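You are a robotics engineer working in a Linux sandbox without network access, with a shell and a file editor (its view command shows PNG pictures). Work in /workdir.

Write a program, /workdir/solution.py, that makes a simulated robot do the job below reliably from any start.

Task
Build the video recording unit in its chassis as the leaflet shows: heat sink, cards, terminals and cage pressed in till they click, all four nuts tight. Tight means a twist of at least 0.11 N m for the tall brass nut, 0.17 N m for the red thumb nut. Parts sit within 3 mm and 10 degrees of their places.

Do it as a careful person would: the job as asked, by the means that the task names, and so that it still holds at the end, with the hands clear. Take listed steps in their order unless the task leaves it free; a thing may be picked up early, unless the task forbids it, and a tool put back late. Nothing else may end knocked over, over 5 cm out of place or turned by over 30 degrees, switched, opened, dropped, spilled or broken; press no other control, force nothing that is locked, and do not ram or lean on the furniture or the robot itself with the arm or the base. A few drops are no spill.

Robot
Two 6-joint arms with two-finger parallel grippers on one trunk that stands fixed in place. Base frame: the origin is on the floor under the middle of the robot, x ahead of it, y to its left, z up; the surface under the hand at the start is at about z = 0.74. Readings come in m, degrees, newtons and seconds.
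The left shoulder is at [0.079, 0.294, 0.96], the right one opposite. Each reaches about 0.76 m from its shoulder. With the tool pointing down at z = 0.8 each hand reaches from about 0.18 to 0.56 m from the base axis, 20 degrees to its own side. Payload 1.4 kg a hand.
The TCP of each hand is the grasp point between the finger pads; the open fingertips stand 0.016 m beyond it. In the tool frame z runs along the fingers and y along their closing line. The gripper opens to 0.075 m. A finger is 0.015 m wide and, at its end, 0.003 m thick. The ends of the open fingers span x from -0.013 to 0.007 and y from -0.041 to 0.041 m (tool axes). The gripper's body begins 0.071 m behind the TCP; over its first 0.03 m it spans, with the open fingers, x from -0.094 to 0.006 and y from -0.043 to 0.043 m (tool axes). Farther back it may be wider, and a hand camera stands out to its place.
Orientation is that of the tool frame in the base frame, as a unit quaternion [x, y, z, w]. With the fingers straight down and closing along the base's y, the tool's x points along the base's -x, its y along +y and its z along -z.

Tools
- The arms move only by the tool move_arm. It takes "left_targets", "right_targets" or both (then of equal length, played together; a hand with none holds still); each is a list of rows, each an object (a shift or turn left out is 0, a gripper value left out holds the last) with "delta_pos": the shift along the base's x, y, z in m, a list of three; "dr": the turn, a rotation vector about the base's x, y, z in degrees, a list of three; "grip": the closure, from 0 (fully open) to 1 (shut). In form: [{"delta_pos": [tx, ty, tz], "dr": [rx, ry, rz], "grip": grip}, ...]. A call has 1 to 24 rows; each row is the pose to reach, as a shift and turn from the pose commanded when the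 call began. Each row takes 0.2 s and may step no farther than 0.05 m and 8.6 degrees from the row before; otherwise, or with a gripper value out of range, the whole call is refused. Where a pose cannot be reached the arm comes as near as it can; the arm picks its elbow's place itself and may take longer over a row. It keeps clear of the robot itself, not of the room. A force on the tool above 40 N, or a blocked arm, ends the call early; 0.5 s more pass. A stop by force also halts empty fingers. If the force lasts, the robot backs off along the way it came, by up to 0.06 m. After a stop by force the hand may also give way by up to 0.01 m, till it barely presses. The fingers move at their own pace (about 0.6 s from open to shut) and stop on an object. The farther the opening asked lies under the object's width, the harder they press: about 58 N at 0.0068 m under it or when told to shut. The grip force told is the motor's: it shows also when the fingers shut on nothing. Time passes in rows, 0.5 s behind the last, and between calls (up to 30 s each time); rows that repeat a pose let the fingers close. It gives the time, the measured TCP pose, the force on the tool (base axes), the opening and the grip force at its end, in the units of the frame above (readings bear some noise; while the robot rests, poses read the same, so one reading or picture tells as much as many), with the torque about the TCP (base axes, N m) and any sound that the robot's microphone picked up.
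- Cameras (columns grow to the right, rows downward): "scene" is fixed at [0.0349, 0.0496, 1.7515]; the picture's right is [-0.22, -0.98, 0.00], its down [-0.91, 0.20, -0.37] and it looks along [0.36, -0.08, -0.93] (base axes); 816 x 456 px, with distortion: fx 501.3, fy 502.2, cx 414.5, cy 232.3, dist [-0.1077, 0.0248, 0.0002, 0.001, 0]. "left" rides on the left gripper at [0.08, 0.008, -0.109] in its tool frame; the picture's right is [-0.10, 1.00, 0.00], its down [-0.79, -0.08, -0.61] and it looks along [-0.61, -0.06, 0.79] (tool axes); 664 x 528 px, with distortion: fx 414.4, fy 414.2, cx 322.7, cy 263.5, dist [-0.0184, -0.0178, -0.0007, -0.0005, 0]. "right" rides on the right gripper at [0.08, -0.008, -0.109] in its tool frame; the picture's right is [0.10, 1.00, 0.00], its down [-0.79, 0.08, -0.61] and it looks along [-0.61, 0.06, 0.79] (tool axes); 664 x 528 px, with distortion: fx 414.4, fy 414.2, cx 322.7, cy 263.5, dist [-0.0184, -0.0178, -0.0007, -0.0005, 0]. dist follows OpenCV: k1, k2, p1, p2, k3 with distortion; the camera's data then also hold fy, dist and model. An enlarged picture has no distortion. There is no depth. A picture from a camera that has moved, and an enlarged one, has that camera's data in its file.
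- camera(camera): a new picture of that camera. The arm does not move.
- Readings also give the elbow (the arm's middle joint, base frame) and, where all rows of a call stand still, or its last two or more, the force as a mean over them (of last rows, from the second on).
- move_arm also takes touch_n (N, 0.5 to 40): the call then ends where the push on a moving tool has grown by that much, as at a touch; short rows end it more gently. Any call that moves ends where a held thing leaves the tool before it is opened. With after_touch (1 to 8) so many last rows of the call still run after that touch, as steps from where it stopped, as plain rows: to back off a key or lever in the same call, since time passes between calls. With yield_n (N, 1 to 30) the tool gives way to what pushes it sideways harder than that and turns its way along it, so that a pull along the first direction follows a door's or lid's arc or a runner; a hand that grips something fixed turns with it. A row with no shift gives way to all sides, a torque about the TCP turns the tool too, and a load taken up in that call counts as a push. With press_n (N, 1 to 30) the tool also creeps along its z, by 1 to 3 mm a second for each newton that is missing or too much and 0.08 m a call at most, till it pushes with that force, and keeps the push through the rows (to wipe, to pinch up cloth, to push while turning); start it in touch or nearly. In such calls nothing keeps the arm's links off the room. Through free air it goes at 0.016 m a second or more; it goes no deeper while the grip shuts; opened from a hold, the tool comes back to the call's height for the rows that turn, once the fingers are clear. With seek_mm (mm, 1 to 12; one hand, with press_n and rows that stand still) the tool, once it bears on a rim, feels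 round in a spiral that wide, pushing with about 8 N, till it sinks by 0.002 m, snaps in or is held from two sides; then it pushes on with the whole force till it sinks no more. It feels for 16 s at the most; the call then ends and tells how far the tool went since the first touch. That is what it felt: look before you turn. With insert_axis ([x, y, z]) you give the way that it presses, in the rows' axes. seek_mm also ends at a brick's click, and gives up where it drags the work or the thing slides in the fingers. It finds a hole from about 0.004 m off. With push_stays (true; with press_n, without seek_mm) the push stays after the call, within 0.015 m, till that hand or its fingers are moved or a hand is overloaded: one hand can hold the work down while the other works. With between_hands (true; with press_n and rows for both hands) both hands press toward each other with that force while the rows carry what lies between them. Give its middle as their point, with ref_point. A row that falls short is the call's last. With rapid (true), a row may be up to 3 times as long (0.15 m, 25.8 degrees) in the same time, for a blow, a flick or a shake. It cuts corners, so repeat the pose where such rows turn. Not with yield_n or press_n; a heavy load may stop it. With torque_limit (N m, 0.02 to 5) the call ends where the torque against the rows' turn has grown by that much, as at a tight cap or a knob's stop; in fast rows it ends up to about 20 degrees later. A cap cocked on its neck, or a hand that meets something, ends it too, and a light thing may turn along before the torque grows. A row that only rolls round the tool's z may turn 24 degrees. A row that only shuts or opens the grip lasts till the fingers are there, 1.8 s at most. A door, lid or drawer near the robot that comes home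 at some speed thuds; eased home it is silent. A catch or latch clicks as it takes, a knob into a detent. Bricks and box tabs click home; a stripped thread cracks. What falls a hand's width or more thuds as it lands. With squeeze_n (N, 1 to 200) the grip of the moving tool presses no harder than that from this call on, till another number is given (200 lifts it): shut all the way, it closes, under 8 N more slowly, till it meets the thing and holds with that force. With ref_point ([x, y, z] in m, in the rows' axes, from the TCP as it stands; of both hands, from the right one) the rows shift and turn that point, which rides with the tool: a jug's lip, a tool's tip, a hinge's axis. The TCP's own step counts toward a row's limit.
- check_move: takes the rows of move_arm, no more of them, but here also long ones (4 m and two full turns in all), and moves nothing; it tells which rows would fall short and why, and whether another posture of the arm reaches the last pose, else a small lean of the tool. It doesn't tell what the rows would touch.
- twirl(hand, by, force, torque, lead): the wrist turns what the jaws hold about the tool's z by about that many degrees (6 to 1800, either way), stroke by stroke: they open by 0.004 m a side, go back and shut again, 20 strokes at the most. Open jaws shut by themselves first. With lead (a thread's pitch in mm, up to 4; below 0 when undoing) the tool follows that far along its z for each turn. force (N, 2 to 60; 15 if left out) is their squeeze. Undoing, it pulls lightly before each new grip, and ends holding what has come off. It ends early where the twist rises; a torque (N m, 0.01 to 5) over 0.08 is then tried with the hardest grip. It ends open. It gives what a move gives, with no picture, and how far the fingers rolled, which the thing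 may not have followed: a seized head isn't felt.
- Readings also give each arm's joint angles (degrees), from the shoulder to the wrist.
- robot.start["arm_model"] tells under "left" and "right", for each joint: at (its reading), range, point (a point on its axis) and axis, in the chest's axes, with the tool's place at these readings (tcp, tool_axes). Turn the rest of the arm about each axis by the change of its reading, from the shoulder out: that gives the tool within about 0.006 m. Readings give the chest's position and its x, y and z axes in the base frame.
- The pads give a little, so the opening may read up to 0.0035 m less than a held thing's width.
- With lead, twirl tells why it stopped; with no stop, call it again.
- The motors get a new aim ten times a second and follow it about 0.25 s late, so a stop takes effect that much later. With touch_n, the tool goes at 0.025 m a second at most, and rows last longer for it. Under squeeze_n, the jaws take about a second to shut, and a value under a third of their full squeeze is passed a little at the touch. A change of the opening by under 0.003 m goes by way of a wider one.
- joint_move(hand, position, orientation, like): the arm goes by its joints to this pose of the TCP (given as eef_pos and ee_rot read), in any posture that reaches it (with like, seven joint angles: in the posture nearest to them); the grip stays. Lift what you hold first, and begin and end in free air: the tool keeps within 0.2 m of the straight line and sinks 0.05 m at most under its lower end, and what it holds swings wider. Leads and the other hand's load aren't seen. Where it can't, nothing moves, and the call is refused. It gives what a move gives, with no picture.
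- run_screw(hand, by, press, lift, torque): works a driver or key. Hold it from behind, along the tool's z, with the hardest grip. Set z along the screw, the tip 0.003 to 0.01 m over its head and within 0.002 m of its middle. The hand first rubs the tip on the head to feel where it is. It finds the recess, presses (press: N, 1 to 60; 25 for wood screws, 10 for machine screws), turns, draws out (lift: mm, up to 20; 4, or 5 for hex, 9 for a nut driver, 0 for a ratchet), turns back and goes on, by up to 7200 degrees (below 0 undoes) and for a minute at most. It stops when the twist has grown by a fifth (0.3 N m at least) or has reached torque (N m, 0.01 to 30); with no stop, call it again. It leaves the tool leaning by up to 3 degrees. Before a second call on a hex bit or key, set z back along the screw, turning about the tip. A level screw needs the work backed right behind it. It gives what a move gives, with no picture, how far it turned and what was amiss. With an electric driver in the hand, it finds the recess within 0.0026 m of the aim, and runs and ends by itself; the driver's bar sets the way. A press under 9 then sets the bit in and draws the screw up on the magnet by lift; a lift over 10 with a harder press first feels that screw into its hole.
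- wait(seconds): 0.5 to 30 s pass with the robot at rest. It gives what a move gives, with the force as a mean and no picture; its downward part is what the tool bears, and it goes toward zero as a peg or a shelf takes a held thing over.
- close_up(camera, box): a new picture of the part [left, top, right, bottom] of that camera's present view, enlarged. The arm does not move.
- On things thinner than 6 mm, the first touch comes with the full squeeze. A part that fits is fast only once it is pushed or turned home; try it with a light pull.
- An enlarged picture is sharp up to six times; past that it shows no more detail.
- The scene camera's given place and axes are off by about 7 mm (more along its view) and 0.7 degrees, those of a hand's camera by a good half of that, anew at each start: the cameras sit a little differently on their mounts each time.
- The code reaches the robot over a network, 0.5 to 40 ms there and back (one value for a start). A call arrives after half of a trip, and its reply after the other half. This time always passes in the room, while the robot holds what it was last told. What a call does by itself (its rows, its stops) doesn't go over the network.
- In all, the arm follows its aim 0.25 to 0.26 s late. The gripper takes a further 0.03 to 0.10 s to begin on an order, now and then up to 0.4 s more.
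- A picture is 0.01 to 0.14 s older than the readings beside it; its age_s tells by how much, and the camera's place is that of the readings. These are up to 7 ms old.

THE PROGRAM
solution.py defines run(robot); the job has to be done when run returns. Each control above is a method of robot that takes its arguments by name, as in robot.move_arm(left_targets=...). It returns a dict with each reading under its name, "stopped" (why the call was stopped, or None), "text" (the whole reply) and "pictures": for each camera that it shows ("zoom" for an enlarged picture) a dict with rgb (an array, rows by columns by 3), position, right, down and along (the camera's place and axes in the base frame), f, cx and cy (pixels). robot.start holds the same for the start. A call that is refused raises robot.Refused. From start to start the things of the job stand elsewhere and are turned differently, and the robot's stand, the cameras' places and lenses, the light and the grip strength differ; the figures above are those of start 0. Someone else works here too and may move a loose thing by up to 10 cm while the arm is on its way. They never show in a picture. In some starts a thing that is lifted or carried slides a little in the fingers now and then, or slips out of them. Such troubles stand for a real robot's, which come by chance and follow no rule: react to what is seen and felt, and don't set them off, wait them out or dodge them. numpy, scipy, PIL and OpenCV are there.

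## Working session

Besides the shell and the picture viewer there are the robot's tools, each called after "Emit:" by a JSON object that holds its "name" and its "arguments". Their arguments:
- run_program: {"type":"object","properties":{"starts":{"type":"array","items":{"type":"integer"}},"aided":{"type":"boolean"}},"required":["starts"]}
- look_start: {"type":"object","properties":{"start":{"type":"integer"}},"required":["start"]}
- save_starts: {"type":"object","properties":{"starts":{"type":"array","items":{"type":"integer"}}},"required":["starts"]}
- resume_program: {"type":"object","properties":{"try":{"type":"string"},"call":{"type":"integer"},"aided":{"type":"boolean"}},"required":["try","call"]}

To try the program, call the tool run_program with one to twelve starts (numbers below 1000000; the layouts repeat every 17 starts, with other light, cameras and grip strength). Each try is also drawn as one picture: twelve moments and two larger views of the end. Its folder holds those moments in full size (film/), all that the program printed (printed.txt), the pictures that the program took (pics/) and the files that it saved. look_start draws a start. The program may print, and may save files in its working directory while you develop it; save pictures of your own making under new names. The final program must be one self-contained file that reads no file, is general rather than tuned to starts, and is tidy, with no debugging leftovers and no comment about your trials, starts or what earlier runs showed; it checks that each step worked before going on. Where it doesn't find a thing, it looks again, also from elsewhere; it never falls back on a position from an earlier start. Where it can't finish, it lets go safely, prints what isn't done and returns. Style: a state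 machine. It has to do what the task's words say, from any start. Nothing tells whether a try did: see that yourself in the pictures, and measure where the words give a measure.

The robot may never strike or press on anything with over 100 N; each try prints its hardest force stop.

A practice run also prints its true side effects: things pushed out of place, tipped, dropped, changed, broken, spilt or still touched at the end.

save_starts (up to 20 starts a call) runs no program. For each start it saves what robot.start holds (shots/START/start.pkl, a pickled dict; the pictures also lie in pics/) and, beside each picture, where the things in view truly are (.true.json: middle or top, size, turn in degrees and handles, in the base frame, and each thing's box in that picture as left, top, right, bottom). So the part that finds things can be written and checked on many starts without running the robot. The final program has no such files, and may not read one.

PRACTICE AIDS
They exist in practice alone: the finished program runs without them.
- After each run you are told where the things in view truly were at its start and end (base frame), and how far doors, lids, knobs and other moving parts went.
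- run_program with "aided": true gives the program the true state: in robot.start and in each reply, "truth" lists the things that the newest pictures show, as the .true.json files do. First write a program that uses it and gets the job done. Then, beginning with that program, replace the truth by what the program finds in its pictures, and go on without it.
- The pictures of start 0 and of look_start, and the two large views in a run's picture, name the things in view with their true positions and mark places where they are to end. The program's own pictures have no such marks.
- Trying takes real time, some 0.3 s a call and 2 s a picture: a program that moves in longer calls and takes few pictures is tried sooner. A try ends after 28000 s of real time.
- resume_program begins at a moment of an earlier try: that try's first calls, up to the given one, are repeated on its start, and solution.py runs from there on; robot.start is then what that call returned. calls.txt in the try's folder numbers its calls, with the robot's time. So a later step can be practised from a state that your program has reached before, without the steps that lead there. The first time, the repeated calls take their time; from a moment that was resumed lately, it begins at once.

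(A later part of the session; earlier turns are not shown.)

```bash
cd /workdir && cat src/f_arm.py src/g_motion.py src/h_sight.py
```

```text
# --------------------------------------------------------------------------------------------------------- arm

STIFFNESS = np.radians([80.0, 80, 80, 10, 10, 10]) * 1000
FRICTION = np.array([0.15, 0.46, 0.27, 0.22, 0.18, 0.22])
SCATTER = np.array([0.12, 0.2, 0.4, 0.35, 0.17, 0.17])
ROW_SHIFT, ROW_TURN, ROWS = 47.0, 8.2, 24

# What is learnt of an arm: joint offsets, how three joints bend, the kit's shift and turn, the tool's shift and turn.
USUAL_BEND = (0.6, 0.0, 0.85)
ERROR_SPREAD = np.array([1, 1.5, 1.5, 3, 3, 4, 0.5, 0.4, 0.5, 15, 15, 8, 0.6, 0.6, 1, 0.7, 0.7, 0.7, 0.3, 0.3, 0.3])
KIT_NEAR = np.array([535.0, 0.0, 750.0])
UNEXPLAINED = np.diag(np.r_[0.7, 0.7, 0.7, 0.18, 0.18, 0.18] ** 2)


def difference(A, B):
    """The shift of the origin and the turn that lead from pose B to pose A."""
    return np.r_[A[:3, 3] - B[:3, 3], spin_of(A[:3, :3] @ B[:3, :3].T)]


class Trouble(Exception):
    """A step did not go as planned."""


class Calibration:
    """Where the tool truly is in the world for given joint readings, learnt from sightings of the kit."""

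    def __init__(self, side, kit):
        self.side, self.sightings = side, []
        self.guess = np.r_[np.zeros(6), USUAL_BEND, kit[:3, 3] - KIT_NEAR, spin_of(kit), np.zeros(6)]
        self.errors, self.spread = self.guess, np.diag(ERROR_SPREAD ** 2)

    @staticmethod
    def frames(errors):
        return pose(KIT_NEAR + errors[9:12], spin(errors[12:15])), pose(errors[15:18], spin(errors[18:21]))

    @staticmethod
    def bend(q, errors):
        lever = np.sin(np.radians(np.cumsum(q[..., 1:4], -1)))
        extra = np.zeros(np.shape(q)) + errors[:6]
        extra[..., 1:4] += errors[6:9] * (lever - (0.5, 0.9, 0.3))
        return extra

    def tool(self, q, errors=None):
        errors = self.errors if errors is None else errors
        kit, tip = self.frames(errors)
        return inv(kit) @ chain(self.side, q + self.bend(q, errors))[0] @ tip

    def readings(self, T):
        """The joint readings at which the tool is at these world poses."""
        kit, tip = self.frames(self.errors)
        true = joints(self.side, kit @ T @ inv(tip))
        q = true - self.bend(true - self.errors[:6], self.errors)
        q[..., 2] = np.where(true[..., 2] < JOINT_LOW[2] - 4, np.minimum(true[..., 2], q[..., 2]), q[..., 2])
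        return q

    def rates(self, q):
        here = self.tool(q)
        return np.array([difference(self.tool(q, self.errors + d), here) for d in 0.1 * np.eye(len(self.errors))]).T / 0.1

    def doubt(self, q):
        """The covariance of the tool's pose."""
        J = self.rates(q)
        return J @ self.spread @ J.T + UNEXPLAINED

    def learn(self, q, T, info):
        """Takes in a sighting of the tool at T. One that disagrees with all the others counts for little."""
        noise = 4 * np.linalg.inv(info + trust(100, 30)) + UNEXPLAINED
        self.sightings = self.sightings[:12] + self.sightings[12:][-45:] + [[q, T, noise, None]]
        for _ in range(4 if len(self.sightings) < 6 else 1):
            for sighting in self.sightings:
                if len(self.sightings) < 6 or sighting[3] is None:
                    sighting[3] = self.rates(sighting[0])
            misses = np.array([difference(T, self.tool(q)) for q, T, _, _ in self.sightings])
            noises, J = (np.array([sighting[k] for sighting in self.sightings]) for k in (2, 3))
            for again in range(4):
                JW = J.transpose(0, 2, 1) @ np.linalg.inv(noises)
                self.spread = np.linalg.inv(np.diag(ERROR_SPREAD ** -2) + (JW @ J).sum(0))
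                step = self.spread @ ((self.guess - self.errors) / ERROR_SPREAD ** 2 + np.einsum("kij,kj->i", JW, misses))
                rest = (misses - J @ step)[..., None]
                odd = (rest * np.linalg.solve(noises - J @ self.spread @ J.transpose(0, 2, 1), rest)).sum((1, 2))
                if len(odd) < 4 or odd.max() < 35:
                    break
                noises[odd.argmax()] *= 30
            self.errors = self.errors + step


class Arm:
    """One arm. aim is the pose last commanded and read the pose last read, both in the base frame."""

    def __init__(self, robot, side, kit):
        self.robot, self.side = robot, side
        self.calibration = Calibration(side, kit)
        self.local = HERE
        self.note(robot.start)
        self.aim, self.sag = self.read, np.zeros(6)
        self.told_mount = inv(self.read) @ View(robot.start["pictures"][side]).told
        self.mount = self.told_mount
        self.opening, self.load, self.heard, self.whites = WIDEST, None, "", []

    def note(self, reply):
        def value(name):
            return np.asarray(reply[f"{self.side}_{name}"], float)

        self.read = pose(1000 * value("eef_pos"), Rotation.from_quat(value("ee_rot")).as_matrix())
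        self.q, self.width = joints(self.side, self.read), 1000 * float(value("width"))
        self.force, self.moment, self.squeeze = value("force"), value("moment"), float(value("gripper_force"))

    @property
    def T(self):
        """The tool's pose in the world."""
        return self.local @ self.calibration.tool(self.q)

    @property
    def white(self):
        """The shades in which the hand's camera shows the mat."""
        return np.median(self.whites, 0)

    def readings(self, T):
        return self.calibration.readings(inv(self.local) @ T)

    def reach(self, poses):
        """The degrees of leeway at these world poses; negative where the arm cannot go."""
        return leeway(self.readings(poses))

    def shell(self):
        """The hand with what it holds."""
        hand = hand_shell(self.side, self.width)
        if self.load is None:
            return hand
        return np.vstack([hand, shell_of(apply(self.load.T, self.load.model.skin), 0)])

    def cover(self):
        """What hides things from the hand's camera."""
        T = self.T
        return [(hand_cover(round(self.width * 2) / 2), T)] + ([(self.load.model, T @ self.load.T)] if self.load else [])

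    def send(self, aims, opening=None, **options):
        """Plays the aims as rows. Tells whether they all ran."""
        if opening is not None:
            self.opening = float(np.clip(opening, 0, WIDEST))
        for k in range(0, len(aims), ROWS):
            steps = [difference(T, self.aim) for T in aims[k:k + ROWS]]
            rows = [{"delta_pos": (s[:3] / 1000).tolist(), "dr": s[3:].tolist(), "grip": 1 - self.opening / WIDEST}
                    for s in steps]
            reply = self.robot.move_arm(**{self.side + "_targets": rows}, **options)
            self.note(reply)
            self.heard += str(reply.get("heard", ""))
            trace(self, aims[k:k + ROWS])  #d
            self.aim = aims[k:k + ROWS][-1]
            if reply["stopped"] or "out of reach" in reply["text"]:
                self.aim = self.read
                return False
        return True

    def follow(self, legs, pace=1.0, rest=0, **options):
        """Moves the aim straight in joint space through the postures of each leg, easing in and out of the legs."""
        aims, start = [], joints(self.side, self.aim)
        for leg in legs:
            corners = np.vstack([start, leg])
            fine = np.vstack([corners[:1]] + [np.linspace(a, b, 7)[1:] for a, b in zip(corners, corners[1:])])
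            poses = [chain(self.side, q)[0] for q in fine]
            run = np.cumsum([0] + [max(d / ROW_SHIFT, a / ROW_TURN, 1e-6) for d, a in map(gap, poses, poses[1:])])
            size = run[-1] * 1.03 / pace
            count = int(np.ceil(size + min(size, 2) / 2))
            speeds = np.minimum(np.minimum(np.arange(count), np.arange(count)[::-1]) / 2 + 0.5, 1)
            marks = run[-1] * np.cumsum(speeds) / speeds.sum()
            aims += [chain(self.side, q)[0] for q in np.array([np.interp(marks, run, column) for column in fine.T]).T]
            start = corners[-1]
        return self.send(aims + aims[-1:] * rest, **options)

    def posture(self, T, force=(0, 0, 0), point=(0, 0, 0), twist=(0, 0, 0)):
        """The joint aims that hold the tool at T while a point of it pushes with a force (N) and twists (N mm)."""
        q = self.readings(T)
        J = jacobian(self.side, q, apply(chain(self.side, q)[0], point))
        return q + self.sag + (np.degrees(J[:3]).T @ force + J[3:].T @ twist) / STIFFNESS

    def steer(self, postures, lead=1.0, rest=1, **options):
        """Plays joint aims as rows, each joint led by that share of its friction. Tells whether they all ran."""
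        postures, aims = np.array(postures), [self.aim]
        for q in postures + lead * FRICTION * np.tanh((postures - self.q - self.sag) / SCATTER):
            last, goal = aims[-1], chain(self.side, q)[0]
            count = int(max(np.divide(gap(last, goal), (ROW_SHIFT, ROW_TURN)))) + 1
            aims += [blend(last, goal, (k + 1) / count) for k in range(count)]
        return self.send(aims[1:] + aims[-1:] * rest, **options)

    def glide(self, goals, step=6.0, point=(0, 0, 0), force=(0, 0, 0)):
        """Moves a point of the tool straight from pose to pose, by about step mm a row."""
        postures = []
        for start, goal in zip([self.T, *goals], goals):
            count = int(max(np.divide(gap(start, goal, point), (step, step)))) + 1
            postures += [self.posture(blend(start, goal, (k + 1) / count, point), force, point) for k in range(count)]
        if not self.steer(postures):
            raise Trouble("the arm was stopped")

    def miss(self, T, point=(0, 0, 0)):
        return apply(T, point) - apply(self.T, point)

    def learn_sag(self, q):
        """In free air, what the joints miss of a posture beyond their scatter is owed to the load or to a stop."""
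        miss = q - self.q
        self.sag = self.sag + np.clip(0.9 * miss, -4, 4) * (1 - np.exp(-np.sum((miss / SCATTER) ** 2) / 40))

    def settle(self, T, within=(1.5, 1.5, 2.5), tries=3, point=(0, 0, 0)):
        """Glides to a pose in free air, again till it is there."""
        for _ in range(tries):
            if (np.abs(self.miss(T, point)) < within).all() and gap(T, self.T)[1] < 1.0:
                break
            self.glide([T], 8.0, point)
            self.learn_sag(self.readings(T))
            debug(f"   settle {self.miss(T, point).round(1)} {gap(T, self.T)[1]:.1f} sag {self.sag.round(1)}")  #d

    def open(self, opening):
        self.send([self.aim], opening, squeeze_n=200)

    def close(self, force):
        self.send([self.aim], 0, squeeze_n=force)

    def picture(self, points=None, least=110):
        """A picture of the hand's camera, enlarged to these world points if any are given."""
        if points is None:
            view = View(self.robot.camera(camera=self.side)["pictures"][self.side])
        else:
            q = apply(inv(self.T @ self.mount), points)
            pixels = HAND_CENTRE + HAND_FOCUS * q[:, :2] / np.maximum(q[:, 2:], 1)
            half = HAND_SIZE / 2 * np.clip((np.ptp(pixels, axis=0) / HAND_SIZE).max(), least / HAND_SIZE[0], 1)
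            middle = np.clip((pixels.min(0) + pixels.max(0)) / 2, half, HAND_SIZE - half)
            corners = np.r_[middle - half, middle + half].round().astype(int).tolist()
            view = View(self.robot.close_up(camera=self.side, box=corners)["pictures"]["zoom"])
        view.T = self.T @ self.mount
        return view

# ------------------------------------------------------------------------------------------------------ motion

PARK = np.array([45.0, -5, 95, 75, 0, 0])
TRANSIT_ROOM, LEEWAY = 11.0, 2.5


def raised(side, q, height):
    """The posture that holds the tool so much higher, or as near to that as the joints allow."""
    if height <= 0:
        return q
    q = joints(side, shifted(chain(side, q)[0], height * Z))
    q = q + max(JOINT_LOW[2] + LEEWAY - q[2], 0) * np.array([0, -0.5, 1, -0.5, 0, 0])
    return np.clip(q, JOINT_LOW + LEEWAY, JOINT_HIGH - LEEWAY)


def passage(arm, relief, shell, a, b):
    """The least room that the hand has on the straight way between two postures."""
    count = int(np.abs((b - a) * (1, 1, 0.7, 0.5, 0.4, 0.3)).sum() / 1.6) + 2
    poses = np.array([arm.local @ arm.calibration.tool(q) for q in np.linspace(a, b, count)])
    return relief.room(poses, shell).min()


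def route(arm, relief, goal):
    """Postures that lead to the goal: up, across and down, as low as there is room."""
    shell, ends = arm.shell(), (arm.q, goal)
    poses = np.array([arm.local @ arm.calibration.tool(q) for q in ends])
    tight = np.minimum(relief.room(poses, shell), 2) - 2.5
    inner = [np.r_[q[0] * share + PARK[0] * SIDES[arm.side] * (1 - share), PARK[1:4], q[4:] * share]
             for share in (1, 0.6) for q in [(arm.q + goal) / 2]]
    for middle, level in itertools.product([None] + inner, (-np.inf, 60, 90, 125, 160, 200, 250)):
        up, down = ([raised(arm.side, q, h) for h in np.linspace(0, lift, 2 + int(lift // 70))] if lift > 0 else [q]
                    for q, lift in zip(ends, np.maximum(level - poses[:, 2, 3], 0)))
        across = [up[-1], down[-1]] if middle is None else [up[-1], middle, down[-1]]
        legs = [(across, TRANSIT_ROOM), (up, tight[0]), (down, tight[1])]
        if all(passage(arm, relief, shell, a, b) >= least for leg, least in legs for a, b in zip(leg, leg[1:])):
            return [leg for leg in (up[1:], across[1:], down[-2::-1]) if leg]
    raise Trouble("no free way for the arm")


def travel(arm, relief, goal):
    """Takes the arm to a posture or a world pose."""
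    goal = goal if goal.ndim == 1 else arm.readings(goal)
    if np.abs(goal - arm.q).max() > 0.8 and not arm.follow([np.array(leg) + arm.sag for leg in route(arm, relief, goal)]):
        raise Trouble("the arm was stopped on its way")


def vantages(arm, targets, distances, rng, slant=45):
    """Tool poses that the arm can take and from which its camera sees a target just past the fingertips."""
    count = len(targets)
    sight = arm.mount[:3, :3] @ unit([0, -0.22, 1])
    facing = np.degrees(np.arctan2(*(targets[:, :2] + KIT_NEAR[:2] - SHOULDER[:2] * (1, SIDES[arm.side])).T[::-1]))
    R = (Rotation.from_rotvec(np.outer(facing + rng.uniform(-120, 120, count), Z), degrees=True)
         * Rotation.from_rotvec(np.outer(angle(sight, Z) - rng.uniform(0, slant, count), Y), degrees=True)
         * Rotation.from_matrix(DOWN)
         * Rotation.from_rotvec(np.outer(rng.uniform(-50, 50, count), sight), degrees=True)).as_matrix()
    poses = np.tile(HERE, (count, 1, 1))
    poses[:, :3, :3] = R
    poses[:, :3, 3] = targets - R @ arm.mount[:3, 3] - rng.uniform(*distances, (count, 1)) * (R @ sight)
    return poses[arm.reach(poses) > 2 * LEEWAY]


@functools.lru_cache(16)
def open_sky(side, width):
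    """Which directions (every fourth pixel) the hand leaves free for its camera, with a margin."""
    eye = at(80, 8 * SIDES[side], -109)
    R = spin(5.7 * SIDES[side] * Z) @ spin(-37.6 * Y) @ spin(90 * Z)
    pixels = np.stack(np.meshgrid(*(np.arange(2, n, 4) for n in HAND_SIZE)), -1)
    rays = np.dstack([(pixels - HAND_CENTRE) / HAND_FOCUS, np.ones(pixels.shape[:2])]) @ R.T
    return ~hand_cover(width).hides(eye, eye + 300 * rays.reshape(-1, 3), 3.0).reshape(pixels.shape[:2])


def in_picture(arm, poses, points):
    """For each tool pose and each point: whether the hand's camera sees it past the fingers."""
    camera = poses @ arm.told_mount
    q = (points - camera[:, None, :3, 3]) @ camera[:, :3, :3]
    pixels = HAND_CENTRE + HAND_FOCUS * q[..., :2] / np.maximum(q[..., 2:], 1)
    inside = ((pixels > 20) & (pixels < HAND_SIZE - 20)).all(-1)
    u, v = np.moveaxis(np.clip(pixels, 0, HAND_SIZE - 1).astype(int) // 4, -1, 0)
    return inside & open_sky(arm.side, round(arm.width))[v, u]

# ------------------------------------------------------------------------------------------- sightings of the kit

FINGER_BOX = [175, 150, 495, 404]
KIT_FOUND = 0.42


def find_kit(view):
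    """The pose of the mat with the chassis in a picture of the scene camera (base frame)."""
    grid = [pose(KIT_NEAR + (x, y, 0), spin(a * Z)) for x in range(-120, 121, 60) for y in range(-150, 151, 60)
            for a in (-4, 0, 4)]
    starts = [pose(view.on_level(view.pixels(T[:3, 3]), KIT_NEAR[2]), T[:3, :3])
              for _, T in slide(KIT, view, grid, 36, 4, most=500)[:5]]
    return max((fit(KIT, [view], T, trust((20, 20, 8), (0.7, 0.7, 4)), (5, 3, 2)) for T in starts), key=lambda f: f.score)


def measure_mount(arm):
    """Learns how the hand's camera truly sits, from the outline of the fingers at two openings."""
    eye, found = arm.told_mount[:3, 3], None
    for opening in (22, WIDEST):
        arm.open(opening)
        view = View(arm.robot.close_up(camera=arm.side, box=FINGER_BOX)["pictures"]["zoom"], arm.told_mount)
        model = finger_outlines(arm.width)
        model.middle = np.zeros(3)
        if found is None:
            starts = slide(model, view, [pose(d * arm.told_mount[:3, 2]) for d in range(-12, 13, 3)], 14, 0.6)[:4]
            found = max((fit(model, [view], T, trust(5, 0.4), (1.5, 1, 0.6, 0.4, 0.25), about=eye, anchor=HERE)
                         for _, T in starts), key=lambda f: f.score)
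        else:
            found = fit(model, [view], found.T, found.info, (1, 0.6, 0.4, 0.25), about=apply(found.T, eye))
    arm.mount = inv(found.T) @ arm.told_mount
    return found.score


def register(arm, views, covers, model=KIT):
    """Corrects the arm's calibration by the fixed things in pictures taken from one pose. Gives the fit's score."""
    arm.local = HERE
    T = arm.T
    for view in views[::-1]:
        view.T = T @ arm.mount
    eye, sight, covers = view.T[:3, 3], view.T[:3, 2], [*arm.cover(), *covers]
    doubt = arm.calibration.doubt(arm.q)
    prior = np.linalg.inv(6 * doubt)
    turn = np.sqrt(np.trace(doubt[3:, 3:]) / 3)
    shift = np.hypot(np.sqrt(np.trace(doubt[:3, :3]) / 3), 4 * turn)
    best = fit(model, views, HERE, prior, (1.6, 1, 0.6, 0.4), covers, T[:3, 3], most=300) if shift < 3 else Fit(HERE)
    if best.score < KIT_FOUND + 0.08 and (shift > 3 or best.count > 150):
        turns, depths = (step * np.arange(-n, n + 1) for step, n in ((2.5, min(int(1.8 * turn), 6)), (18, int(shift > 7))))
        poses = [shifted(turned(HERE, a * sight, eye), d * sight) for a in turns for d in depths]
        for _, start in slide(model, view, poses, np.clip(5 * shift, 28, 85), 3, covers, 200)[:4]:
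            found = fit(model, views, start, prior / 6, (4, 2.5, 1.5, 1, 0.6, 0.4), covers, T[:3, 3], HERE, 300)
            best = max(best, found, key=lambda f: f.score)
            if best.score > KIT_FOUND + 0.15:
                break
    true = inv(best.T) @ T
    miss = difference(true, T)
    odd = miss @ np.linalg.solve(doubt, miss) > 60
    debug(f"  register {best.score:.2f} n{best.count} shift {shift:.1f} miss {miss.round(1)}", "ODD" * int(odd))  #d
    if best.score < KIT_FOUND + 0.1 * odd or best.count < (250 if odd or shift > 5 else 60):
        return 0.0
    arm.calibration.learn(arm.q, true, best.seen)
    modelled = arm.calibration.tool(arm.q)
    rest = np.linalg.solve(best.seen + np.linalg.inv(UNEXPLAINED), best.seen @ difference(true, modelled))
    arm.local = shifted(turned(HERE, rest[3:], modelled[:3, 3]), rest[:3])
    for view in views:
        view.T = arm.T @ arm.mount
    return best.score


def chassis_vantage(arm, relief, earlier, rng):
    """A tool pose from which the camera sees much of the kit, with a posture unlike the earlier ones."""
    targets = rng.uniform((-70, -40, 0), (0, 70, 0), (900, 3))
    poses = vantages(arm, targets, (240, 360), rng, 48)[:150]
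    poses = poses[relief.room(poses, arm.shell()) > TRANSIT_ROOM]
    q = arm.readings(poses)
    novelty = np.min([np.linalg.norm(q - other, axis=1) for other in earlier] + [np.full(len(q), 45)], 0)
    return poses[np.argmax(in_picture(arm, poses, KIT.edges()[0][::15]).mean(1) * novelty)]
```

```bash
cd /workdir && cat src/i_search.py src/j_bench.py
```

```text
# ---------------------------------------------------------------------------------------------- finding the parts

CELLS, SHIFTS, FINE, SPINS = 10, 8, 4, 24
HALF_TURN = [np.eye(3), spin(180 * Z)]
SYMMETRIES = {"heat sink": HALF_TURN, "power card": HALF_TURN, "memory card": HALF_TURN, "filter": HALF_TURN,
              "terminal": HALF_TURN, "cage": HALF_TURN, "disk": HALF_TURN, "coin cell": HALF_TURN,
              "fan": [R @ spin(a * X) for R in HALF_TURN for a in (0, 90, 180, 270)]}
ROUND = {"brass nut": Z, "red nut": Z, "coin cell": Y}
ALWAYS_UPRIGHT = ("board", "lid")


def facing(direction):
    """A rotation whose z axis is the given direction."""
    return spin(swing(Z, direction))


def sight_lines(kind):
    """Directions from which a part looks different (its own frame)."""
    if kind in ROUND:
        return [spin(a * X) @ Z for a in range(0, 181, 12)]
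    k = np.arange(170) + 0.5
    z = 1 - 2 * k / len(k)
    lines = np.c_[np.sqrt(1 - z * z)[:, None] * np.c_[np.cos(2.39996 * k), np.sin(2.39996 * k)], z]
    merit = np.array([lines @ R.T @ (0.3, 0.5, 0.8) for R in SYMMETRIES.get(kind, HALF_TURN[:1])])
    return lines[(merit[0] > merit.max(0) - 0.12) & ((z > 0.2) | (kind not in ALWAYS_UPRIGHT))]


@functools.lru_cache(3)
def templates(kind):
    """Rotations of a part relative to a camera, and for each the edges and colours that it shows, cell by cell."""
    model, side = MODELS[kind], 2 * CELLS + 3
    cell, distance = model.radius / CELLS, max(280, 4 * model.radius)
    grid = np.array([(u, v, 0) for u in np.arange(-CELLS, CELLS, 0.7) for v in np.arange(-CELLS, CELLS, 0.7)])
    rotations, blocks = [], []
    turns = np.array([spin(a * Z) for a in np.arange(SPINS) * 360 / SPINS])
    for line in sight_lines(kind):
        R, eye = facing(-line), model.middle + distance * line
        p, t = model.outline(eye)
        keep = ~model.hides(eye, p)
        p, t = (p[keep] - model.middle) @ R, t[keep] @ R
        names = model.colours_seen(eye, model.middle + cell * grid @ R.T)
        places = np.vstack([p * distance / (distance + p[:, 2:]) / cell, grid[names != ""]])
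        weights = np.r_[np.hypot(t[:, 0], t[:, 1]) * model.step / cell, np.full(len(places) - len(p), 0.49)]
        normals = np.arctan2(t[:, 0], -t[:, 1]) / np.pi + 2 * np.arange(SPINS)[:, None] / SPINS
        planes = np.c_[np.round(normals * DIRECTIONS).astype(int) % DIRECTIONS,
                       np.tile([DIRECTIONS + COLOURS.index(n) for n in names[names != ""]], (SPINS, 1))]
        u, v = np.clip(np.round(places @ turns[:, :2].transpose(0, 2, 1)).astype(int) + CELLS + 1, 0, side - 1).T
        rows = np.broadcast_to(np.arange(SPINS)[:, None], planes.shape)
        block_ = sparse.csr_matrix((np.tile(weights, SPINS).astype(np.float32),
                                    (rows.ravel(), ((planes * side + v.T) * side + u.T).ravel())),
                                   (SPINS, (DIRECTIONS + len(COLOURS)) * side * side))
        block_.data = np.minimum(block_.data, np.where(block_.indices < DIRECTIONS * side * side, 1, 2)).astype(np.float32)
        blocks.append(block_)
        rotations.append(turns @ R.T)
    return np.vstack(rotations), sparse.vstack(blocks).tocsr()


def hidden(view, pixels, covers, depth):
    """Which pixels are outside the picture or show one of the covers nearer than depth."""
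    eye, ends = view.T[:3, 3], view.T[:3, 3] + depth * view.rays(pixels)
    result = ~view.inside(pixels, 0)
    for model, T in covers:
        result |= model.hides(apply(inv(T), eye), apply(inv(T), ends), model.halo)
    return result


def rough_poses(kind, view, place, covers, white, count):
    """The poses near a place that best explain the edges and colours there, whichever way up."""
    model, eye = MODELS[kind], view.T[:3, 3]
    cell, distance, side = model.radius / CELLS, np.linalg.norm(place - eye), 2 * (CELLS + SHIFTS) + 3
    R = view.T[:3, :3] @ facing(view.T[:3, :3].T @ (place - eye))
    patch_ = view.redrawn(R, FINE * distance / cell, FINE * side)
    J = patch_.tensor(0)
    planes = [edge_strength(J, k * np.pi / DIRECTIONS) for k in range(DIRECTIONS)]
    planes = [cv2.dilate(p, np.ones((5, 5))) for p in planes]
    planes = np.dstack([p - 0.15 - 0.5 * cv2.blur(p, (31, 31)) for p in planes] + [COLOUR_WEIGHT * colour_odds(patch_.rgb, white)])
    planes = planes.reshape(side, FINE, side, FINE, -1).mean((1, 3))
    centres = FINE * np.stack(np.meshgrid(np.arange(side), np.arange(side)), -1).reshape(-1, 2) + (FINE - 1) / 2
    pixels = view.pixels(eye + 100 * patch_.rays(centres))
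    planes[hidden(view, pixels, covers, (place - eye) @ view.T[:3, 2]).reshape(side, side)] = 0
    windows = np.lib.stride_tricks.sliding_window_view(planes.transpose(2, 0, 1), (2 * SHIFTS + 1,) * 2, (1, 2))
    rotations, matrix = templates(kind)
    scores = matrix @ windows.reshape(-1, (2 * SHIFTS + 1) ** 2).astype(np.float32)
    rotations, best = R @ rotations, scores.max(1)
    lean = np.degrees(np.arccos(np.clip(np.abs(rotations[:, 2]).max(1), 0, 1)))
    merit = best - 0.004 * best.max() * np.maximum(lean - 8, 0)
    if kind in ALWAYS_UPRIGHT:
        merit[rotations[:, 2, 2] < 0.85] = -np.inf
    poses = []
    while len(poses) < count and np.isfinite(merit.max()):
        k = merit.argmax()
        dv, du = np.divmod(scores[k].argmax(), 2 * SHIFTS + 1)
        middle = place + cell * R @ (du - SHIFTS, dv - SHIFTS, 0)
        poses.append(pose(middle - rotations[k] @ model.middle, rotations[k]))
        merit[likeness(kind, rotations, rotations[k]) < 22] = -np.inf
    return poses


def likeness(kind, rotations, R):
    """The angle between each of a stack of rotations and R, apart from turns that leave the part the same."""
    twins = np.array([R @ S for S in SYMMETRIES.get(kind, HALF_TURN[:1])])
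    if kind in ROUND:
        cosines = (rotations @ ROUND[kind]) @ (twins @ ROUND[kind]).T
    else:
        cosines = (np.einsum("...ij,kij->...k", rotations, twins) - 1) / 2
    return np.degrees(np.arccos(np.clip(cosines.max(-1), -1, 1)))


def lowered(model, T, way):
    """The pose moved along a direction till the part touches the mat or the table."""
    for _ in range(3):
        points = apply(T, model.skin)
        T = shifted(T, -way / way[2] * np.percentile(points[:, 2] - ground(points), 1))
    return T


def levelled(kind, T):
    """The nearest pose in which the part lies square, and the angle to it."""
    model, up = MODELS[kind], T[2, :3]
    ups = [sign * axis for axis in np.eye(3) for sign in (1, -1)]
    if kind in ROUND:
        ups = [ROUND[kind], -ROUND[kind], unit(up - (up @ ROUND[kind]) * ROUND[kind] + 1e-9 * X)]
    turn = swing(T[:3, :3] @ max(ups, key=lambda axis: axis @ up), Z)
    return turned(T, turn, apply(T, model.middle)), np.linalg.norm(turn)


def colour_match(model, T, view, covers, white):
    """The mean odds of the model's colours where it shows, and that area in squared radii and as a share."""
    eye, middle = view.T[:3, 3], apply(T, model.middle)
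    steps = np.linspace(-1, 1, 41) * model.radius
    points = middle + np.stack(np.meshgrid(steps, steps, [0]), -1).reshape(-1, 3) @ facing(middle - eye).T
    names = model.colours_seen(apply(inv(T), eye), apply(inv(T), points))
    pixels = view.pixels(points[names != ""])
    shown = ~hidden(view, pixels, covers, (middle - eye) @ view.T[:3, 2])
    if shown.sum() < 10:
        return 0.0, 0.0, 0.0
    u, v = np.round(pixels[shown]).astype(int).T
    odds = colour_odds(view.smooth()[v, u][None], white)[0]
    odds = odds[np.arange(len(u)), [COLOURS.index(n) for n in names[names != ""][shown]]]
    return float(odds.mean()), len(u) / 400, float(shown.mean())


def judged(model, found, view, covers, white):
    """Adds to a fit how well the colours agree, which share of the part shows, and a merit to compare fits by."""
    found.colour, area, found.shown = colour_match(model, found.T, view, covers, white)
    length = found.count * model.step / model.radius * max(len(model.edges()[0]) / 750, 1)
    found.merit = CELLS * (found.score - 0.3) * length + COLOUR_WEIGHT * CELLS ** 2 * found.colour * area
    return found


def refined(kind, view, T, covers, white):
    """Fits a part that lies loose, square on the ground if the picture allows that."""
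    model, eye = MODELS[kind], view.T[:3, 3]
    blurs = tuple(np.geomspace(model.radius / CELLS, max(0.22, model.radius / 150), 5))
    T = lowered(model, T, apply(T, model.middle) - eye)
    found = fit(model, [view], T, trust((10, 10, 3), 15), blurs, covers, most=250)
    square, lean = levelled(kind, found.T)
    if lean < 25:
        square = lowered(model, square, apply(square, model.middle) - eye)
        square = fit(model, [view], square, trust((5, 5, 0.5), (0.4, 0.4, 10)), blurs[2 * (lean < 4):], covers, most=250)
        found = square if square.score > found.score - 0.03 else found
    return judged(model, found, view, covers, white)


def right_way_round(view, T, covers):
    """The lid's pose or the same turned by half, whichever has the holes where the picture shows them."""
    def holes(T):
        p, t = along(MODELS["lid"].marks, 0.7)
        pixels, normals = image_normals(view, apply(T, p), t @ T[:3, :3].T)
        shown = ~hidden(view, pixels, covers, np.linalg.norm(apply(T, p[0]) - view.T[:3, 3]) - 30)
        shade = shades(view.rgb).mean(2)
        contrasts = []
        for ring_ in np.split(np.arange(len(p)), 2):
            if shown[ring_].all():
                (u, v), r = pixels[ring_].mean(0).round().astype(int), int(np.ptp(pixels[ring_], axis=0).max()) + 1
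                around = shade[max(v - r, 0):v + r + 1, max(u - r, 0):u + r + 1]
                contrasts.append(np.abs(cv2.blur(around, (r // 3 + 1,) * 2) - np.median(around)).max())
        return min(contrasts, default=0.2)

    return max((T, T @ pose(R=HALF_TURN[1])), key=holes)


def recognise(kind, view, place, covers, white, guesses=()):
    """The best fit of a part near a place."""
    poses = [*guesses, *rough_poses(kind, view, place, covers, white, 7)]
    best = max((refined(kind, view, T, covers, white) for T in poses), key=lambda found: found.merit)
    if kind == "lid":
        best.T = right_way_round(view, best.T, covers)
    return best

# ------------------------------------------------------------------------------------------- what lies where

# For each kind of part: how many there are, the colours that give it away and the least area (mm^2) of each.
SIGNS = {"lid": (1, {"black": 6000}), "board": (1, {"pcb": 1500}), "cage": (1, {"teal": 1500}),
         "disk": (2, {"label": 2000}), "filter": (1, {"blue": 100}), "memory card": (1, {"blue": 150}),
         "power card": (1, {"red": 40, "yellow": 40}), "fan": (1, {"black": 200}), "heat sink": (1, {"steel": 150}),
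         "coin cell": (1, {"steel": 50}), "terminal": (2, {"green": 60}), "brass nut": (2, {"brass": 60}),
         "red nut": (2, {"red": 100})}
KEPT_IN = {"disk a": "disk", "disk b": "disk", "filter": "filter", "memory card": "memory card", "coin cell": "coin cell"}
FIELD_CELL = 2.5
FIELD = np.stack(np.meshgrid(np.arange(-315, 150, FIELD_CELL), np.arange(-365, 430, FIELD_CELL), [0], indexing="ij"), -1)[:, :, 0]
CELLS_SEARCHED = FIELD[4::6, 4::6].reshape(-1, 3)
FOG = Model([box((-330, 140), (-380, 430), (0, 92), "fog")])
OFF_TABLE = Model([box((-900, TABLE_FRONT - 3), (-900, 900), (TABLE_Z - 2, TABLE_Z), "floor")])


class Thing:
    """A part, its pose in the world (in the tool's frame while it is held) and the information on that pose."""

    def __init__(self, kind, T, info, eye=None):
        self.kind, self.T, self.info, self.eye, self.seated = kind, T, info, eye, False

    @property
    def model(self):
        return MODELS[self.kind]

    @property
    def middle(self):
        return apply(self.T, self.model.middle)


def silhouettes(view, covers):
    """The pixels that these models take up."""
    mask = np.zeros(view.size[::-1], np.uint8)
    for model, T in covers:
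        local = inv(view.T) @ T
        for solid in model.solids:
            q = apply(local, solid.corners)
            front, behind = q[q[:, 2] > 15], q[q[:, 2] <= 15]
            if len(front):
                a, b = np.repeat(front, len(behind), 0), np.tile(behind, (len(front), 1))
                q = np.vstack([front, a + (b - a) * (a[:, 2:] - 15) / (a[:, 2:] - b[:, 2:])])
                cv2.fillConvexPoly(mask, cv2.convexHull((view.centre + view.f * q[:, :2] / q[:, 2:]).astype(np.int32)), 1)
    return cv2.dilate(mask, np.ones((7, 7))) > 0


def on_field(view, image, z):
    """A picture's values at the cells of the field, taken at that height; 0 outside the picture."""
    return cv2.remap(np.float32(image), np.float32(view.pixels(FIELD + z * Z)), None, cv2.INTER_LINEAR)


def leads(kind, view, odds, free):
    """The places where the colours of a kind of part show, the likeliest first."""
    model = MODELS[kind]
    z = min(model.high[2] / 2, 8 if model.radius < 60 else 40)
    size = int(1.3 * model.radius / FIELD_CELL) | 1
    strength = np.min([cv2.boxFilter(on_field(view, np.clip(2.5 * odds[..., COLOURS.index(colour)] - 0.75, 0, 1) * free, z),
                                     -1, (size, size), normalize=False) * FIELD_CELL ** 2 / area
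                       for colour, area in SIGNS[kind][1].items()], 0)
    strength = cv2.blur(strength, (size // 2 | 1,) * 2)
    places = []
    while strength.max() > 1 and len(places) < 4:
        place = FIELD[np.unravel_index(strength.argmax(), strength.shape)]
        places.append(place + z * Z)
        strength[np.linalg.norm(FIELD - place, axis=2) < 1.7 * model.radius] = 0
    return places


def convincing(found):
    return found.score > 0.64 and found.colour > 0.05 and found.shown > 0.55 and found.score + 0.3 * found.colour > 0.8


def around(place, radius):
    return place + radius * np.vstack([np.eye(3), -np.eye(3)])


class Bench:
    """The parts that are known to lie on the table or to sit in the unit."""

    def __init__(self, kit):
        self.trunk = inv(kit)
        self.things = [Thing(kind, pose((*HOLDERS[holder][0], 0)), trust((1.5, 1.5, 0.5), 3)) for holder, kind in KEPT_IN.items()]
        self.looks, self.cache = [], {}

    def loose(self, kind):
        return [thing for thing in self.things if thing.kind == kind and not thing.seated]

    def missing(self, kind):
        return SIGNS[kind][0] - sum(thing.kind == kind for thing in self.things)

    def remembered(self, name, things, make):
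        key = [(thing.kind, thing.T.tobytes()) for thing in things]
        if self.cache.get(name, [None])[0] != key:
            self.cache.pop(name, None)
            self.cache[name] = key, make([(thing.model, thing.T) for thing in things])
        return self.cache[name][1]

    def relief(self, but=None):
        return self.remembered(("relief", but is None), [thing for thing in self.things if thing is not but],
                               lambda models: Relief([*models, (TRUNK, self.trunk)]))

    def fog(self):
        """The relief to keep to while parts may lie anywhere."""
        return self.remembered("fog", [thing for thing in self.things if thing.seated],
                               lambda models: Relief([*models, (FOG, HERE), (TRUNK, self.trunk)]))

    def unit(self):
        """The mat and the chassis with what has been built in."""
        def joined(models):
            return Model(KIT.solids + [solid.moved(T) for model, T in models for solid in model.solids],
                         [apply(T, mark) for model, T in models for mark in model.marks], 2.0)

        return self.remembered("unit", [thing for thing in self.things if thing.seated], joined)

    def covers(self, eye, place, radius, but=None):
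        """The pieces of things that may stand between the eye and a ball."""
        covers = []
        for model, T in [(CHASSIS, HERE), (FIXTURES, HERE), (TRUNK_SEEN, self.trunk)] + [
                (thing.model, thing.T) for thing in self.things if thing is not but]:
            middles, way = apply(T, model.balls[0]) - eye, place - eye
            share = np.clip(middles @ way / (way @ way), 0, 1)
            near = np.linalg.norm(middles - np.outer(share, way), axis=1) < model.balls[1] + radius * share + 3
            if near.any():
                covers.append((Model([solid for solid, keep in zip(model.solids, near) if keep], halo=0.4), T))
        return covers

    def look(self, arm, points=None):
        """A picture, enlarged to some points if any are given, with its pose corrected by the fixed things in sight."""
        view = arm.picture()
        views = [view] if points is None else [view, arm.picture(points)]
        score = register(arm, views, [(thing.model, thing.T) for thing in self.things if not thing.seated], self.unit())
        if score and len(arm.whites) < 5:
            plain = ~silhouettes(view, [*arm.cover(), (FIXTURES, HERE), *self.solid_things()])
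            plain = (on_field(view, plain, 0) > 0.99) & (ground(FIELD) == 0)
            if plain.sum() > 1500:
                arm.whites.append(np.median(shades(on_field(view, view.rgb, 0)[plain]), 0))
        return views[-1], score

    def solid_things(self):
        return [(CHASSIS, HERE), (SURROUNDINGS, HERE), (TRUNK_SEEN, self.trunk)] + [(thing.model, thing.T) for thing in self.things]

    def identify(self, arm, view, kind, place, known=None):
        """The best fit of a part near a place, with the arm's own doubt taken into its information."""
        covers = arm.cover() + self.covers(view.T[:3, 3], place, 1.5 * MODELS[kind].radius, known)
        found = recognise(kind, view, place, covers, arm.white, [known.T] if known else [])
        found.info = np.linalg.inv(4 * np.linalg.inv(found.info) + np.linalg.inv(trust(1.5, 0.4)))
        snap(f"{kind} {found.score:.2f} c{found.colour:.2f} s{found.shown:.2f}", view, [(MODELS[kind], found.T)], covers)  #d
        return found

    def examine(self, arm, view):
        """Follows up the leads to missing parts in a picture, and notes what the picture has covered."""
        odds, zooms, open_leads = colour_odds(view.smooth(), arm.white), [], []
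        taken = silhouettes(view, [*arm.cover(), (OFF_TABLE, HERE), *self.solid_things()])
        for kind in SIGNS:
            radius = MODELS[kind].radius
            for place in leads(kind, view, odds, ~taken)[:self.missing(kind) + 1] if self.missing(kind) > 0 else ():
                if self.missing(kind) == 0 or np.linalg.norm(place - view.T[:3, 3]) > 480 + radius:
                    continue
                if not in_picture(arm, arm.T[None], around(place, 0.5 * radius)).mean() > 0.6:
                    open_leads.append(place)
                    continue
                if not any(np.linalg.norm(place - spot) < 0.4 * size and 1 <= size / radius < 1.6 for spot, size, _ in zooms[-1:]):
                    zooms.append((place, radius, arm.picture(around(place, 1.5 * radius + 6))))
                found = self.identify(arm, zooms[-1][2], kind, place)
                debug(f"  lead {kind} at {place.round()}: {found.score:.2f} c{found.colour:.2f} s{found.shown:.2f}")  #d
                if convincing(found) and self.admit(Thing(kind, found.T, found.info, view.T[:3, 3])):
                    taken |= silhouettes(view, [(MODELS[kind], found.T)])
                elif found.score > 0.5 and found.colour > 0.3:
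                    open_leads.append(place)
        seen = self.in_sight(arm, arm.T[None])[0].astype(float)
        for place in open_leads:
            seen[np.linalg.norm(CELLS_SEARCHED - place, axis=1) < 25] = -1
        self.looks.append((view.T[:3, 3], seen))

    def admit(self, thing):
        """Takes a newly found part in, unless it is only a piece of a larger one."""
        def overlap(a, b):
            return a.eye is not None and b.model.hides(apply(inv(b.T), a.eye), apply(inv(b.T) @ a.T, a.model.skin), 4).mean() > 0.7

        if any(overlap(thing, other) for other in self.things if other.model.radius >= thing.model.radius):
            return False
        self.things = [other for other in self.things if other.seated or other.model.radius > thing.model.radius
                       or not overlap(other, thing)] + [thing]
        return True

    def in_sight(self, arm, poses):
        """For each tool pose: which cells the hand's camera sees from near and from above."""
        eyes, cells = (poses @ arm.mount)[:, :3, 3], CELLS_SEARCHED + 6 * Z
        way = eyes[:, None] - cells
        distance = np.linalg.norm(way, axis=2)
        seen = in_picture(arm, poses, cells) & (distance < 470) & (way[..., 2] > 0.62 * distance)
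        relief = self.relief()
        for eye, row in zip(eyes, seen):
            row[row] = relief.shows(eye, cells[row])
        return seen

    def best_vantage(self, arm, interest, rng):
        """The tool pose that shows most of the interesting cells from a new side, and how much that is."""
        interest = interest * (self.relief().height(CELLS_SEARCHED) < 16) + 1e-9
        for _, seen in self.looks:
            interest = interest * np.choose((seen + 1).astype(int), (2, 1, 0.12))
        interest = np.minimum(interest, 6)
        targets = CELLS_SEARCHED[rng.choice(len(interest), 700, p=interest / interest.sum())]
        poses = vantages(arm, targets, (240, 400), rng, 48)[:110]
        poses = poses[self.fog().room(poses, arm.shell()) > TRANSIT_ROOM]
        poses = poses[apply(inv(self.trunk), (poses @ arm.mount)[:, :3, 3])[:, 0] > 170]
        if not len(poses):
            return None, 0.0
        worth = self.in_sight(arm, poses) * interest
        eyes = (poses @ arm.mount)[:, :3, 3]
        for eye, seen in self.looks:
            alike = np.exp(-np.linalg.norm(eyes - eye, axis=1) ** 2 / 110 ** 2)
            worth *= 1 - 0.9 * np.outer(alike, seen != 0)
        gain = worth.sum(1) / (1 + np.abs(arm.readings(poses) - arm.q).max(1) / 300)
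        return poses[gain.argmax()], gain.max()
```

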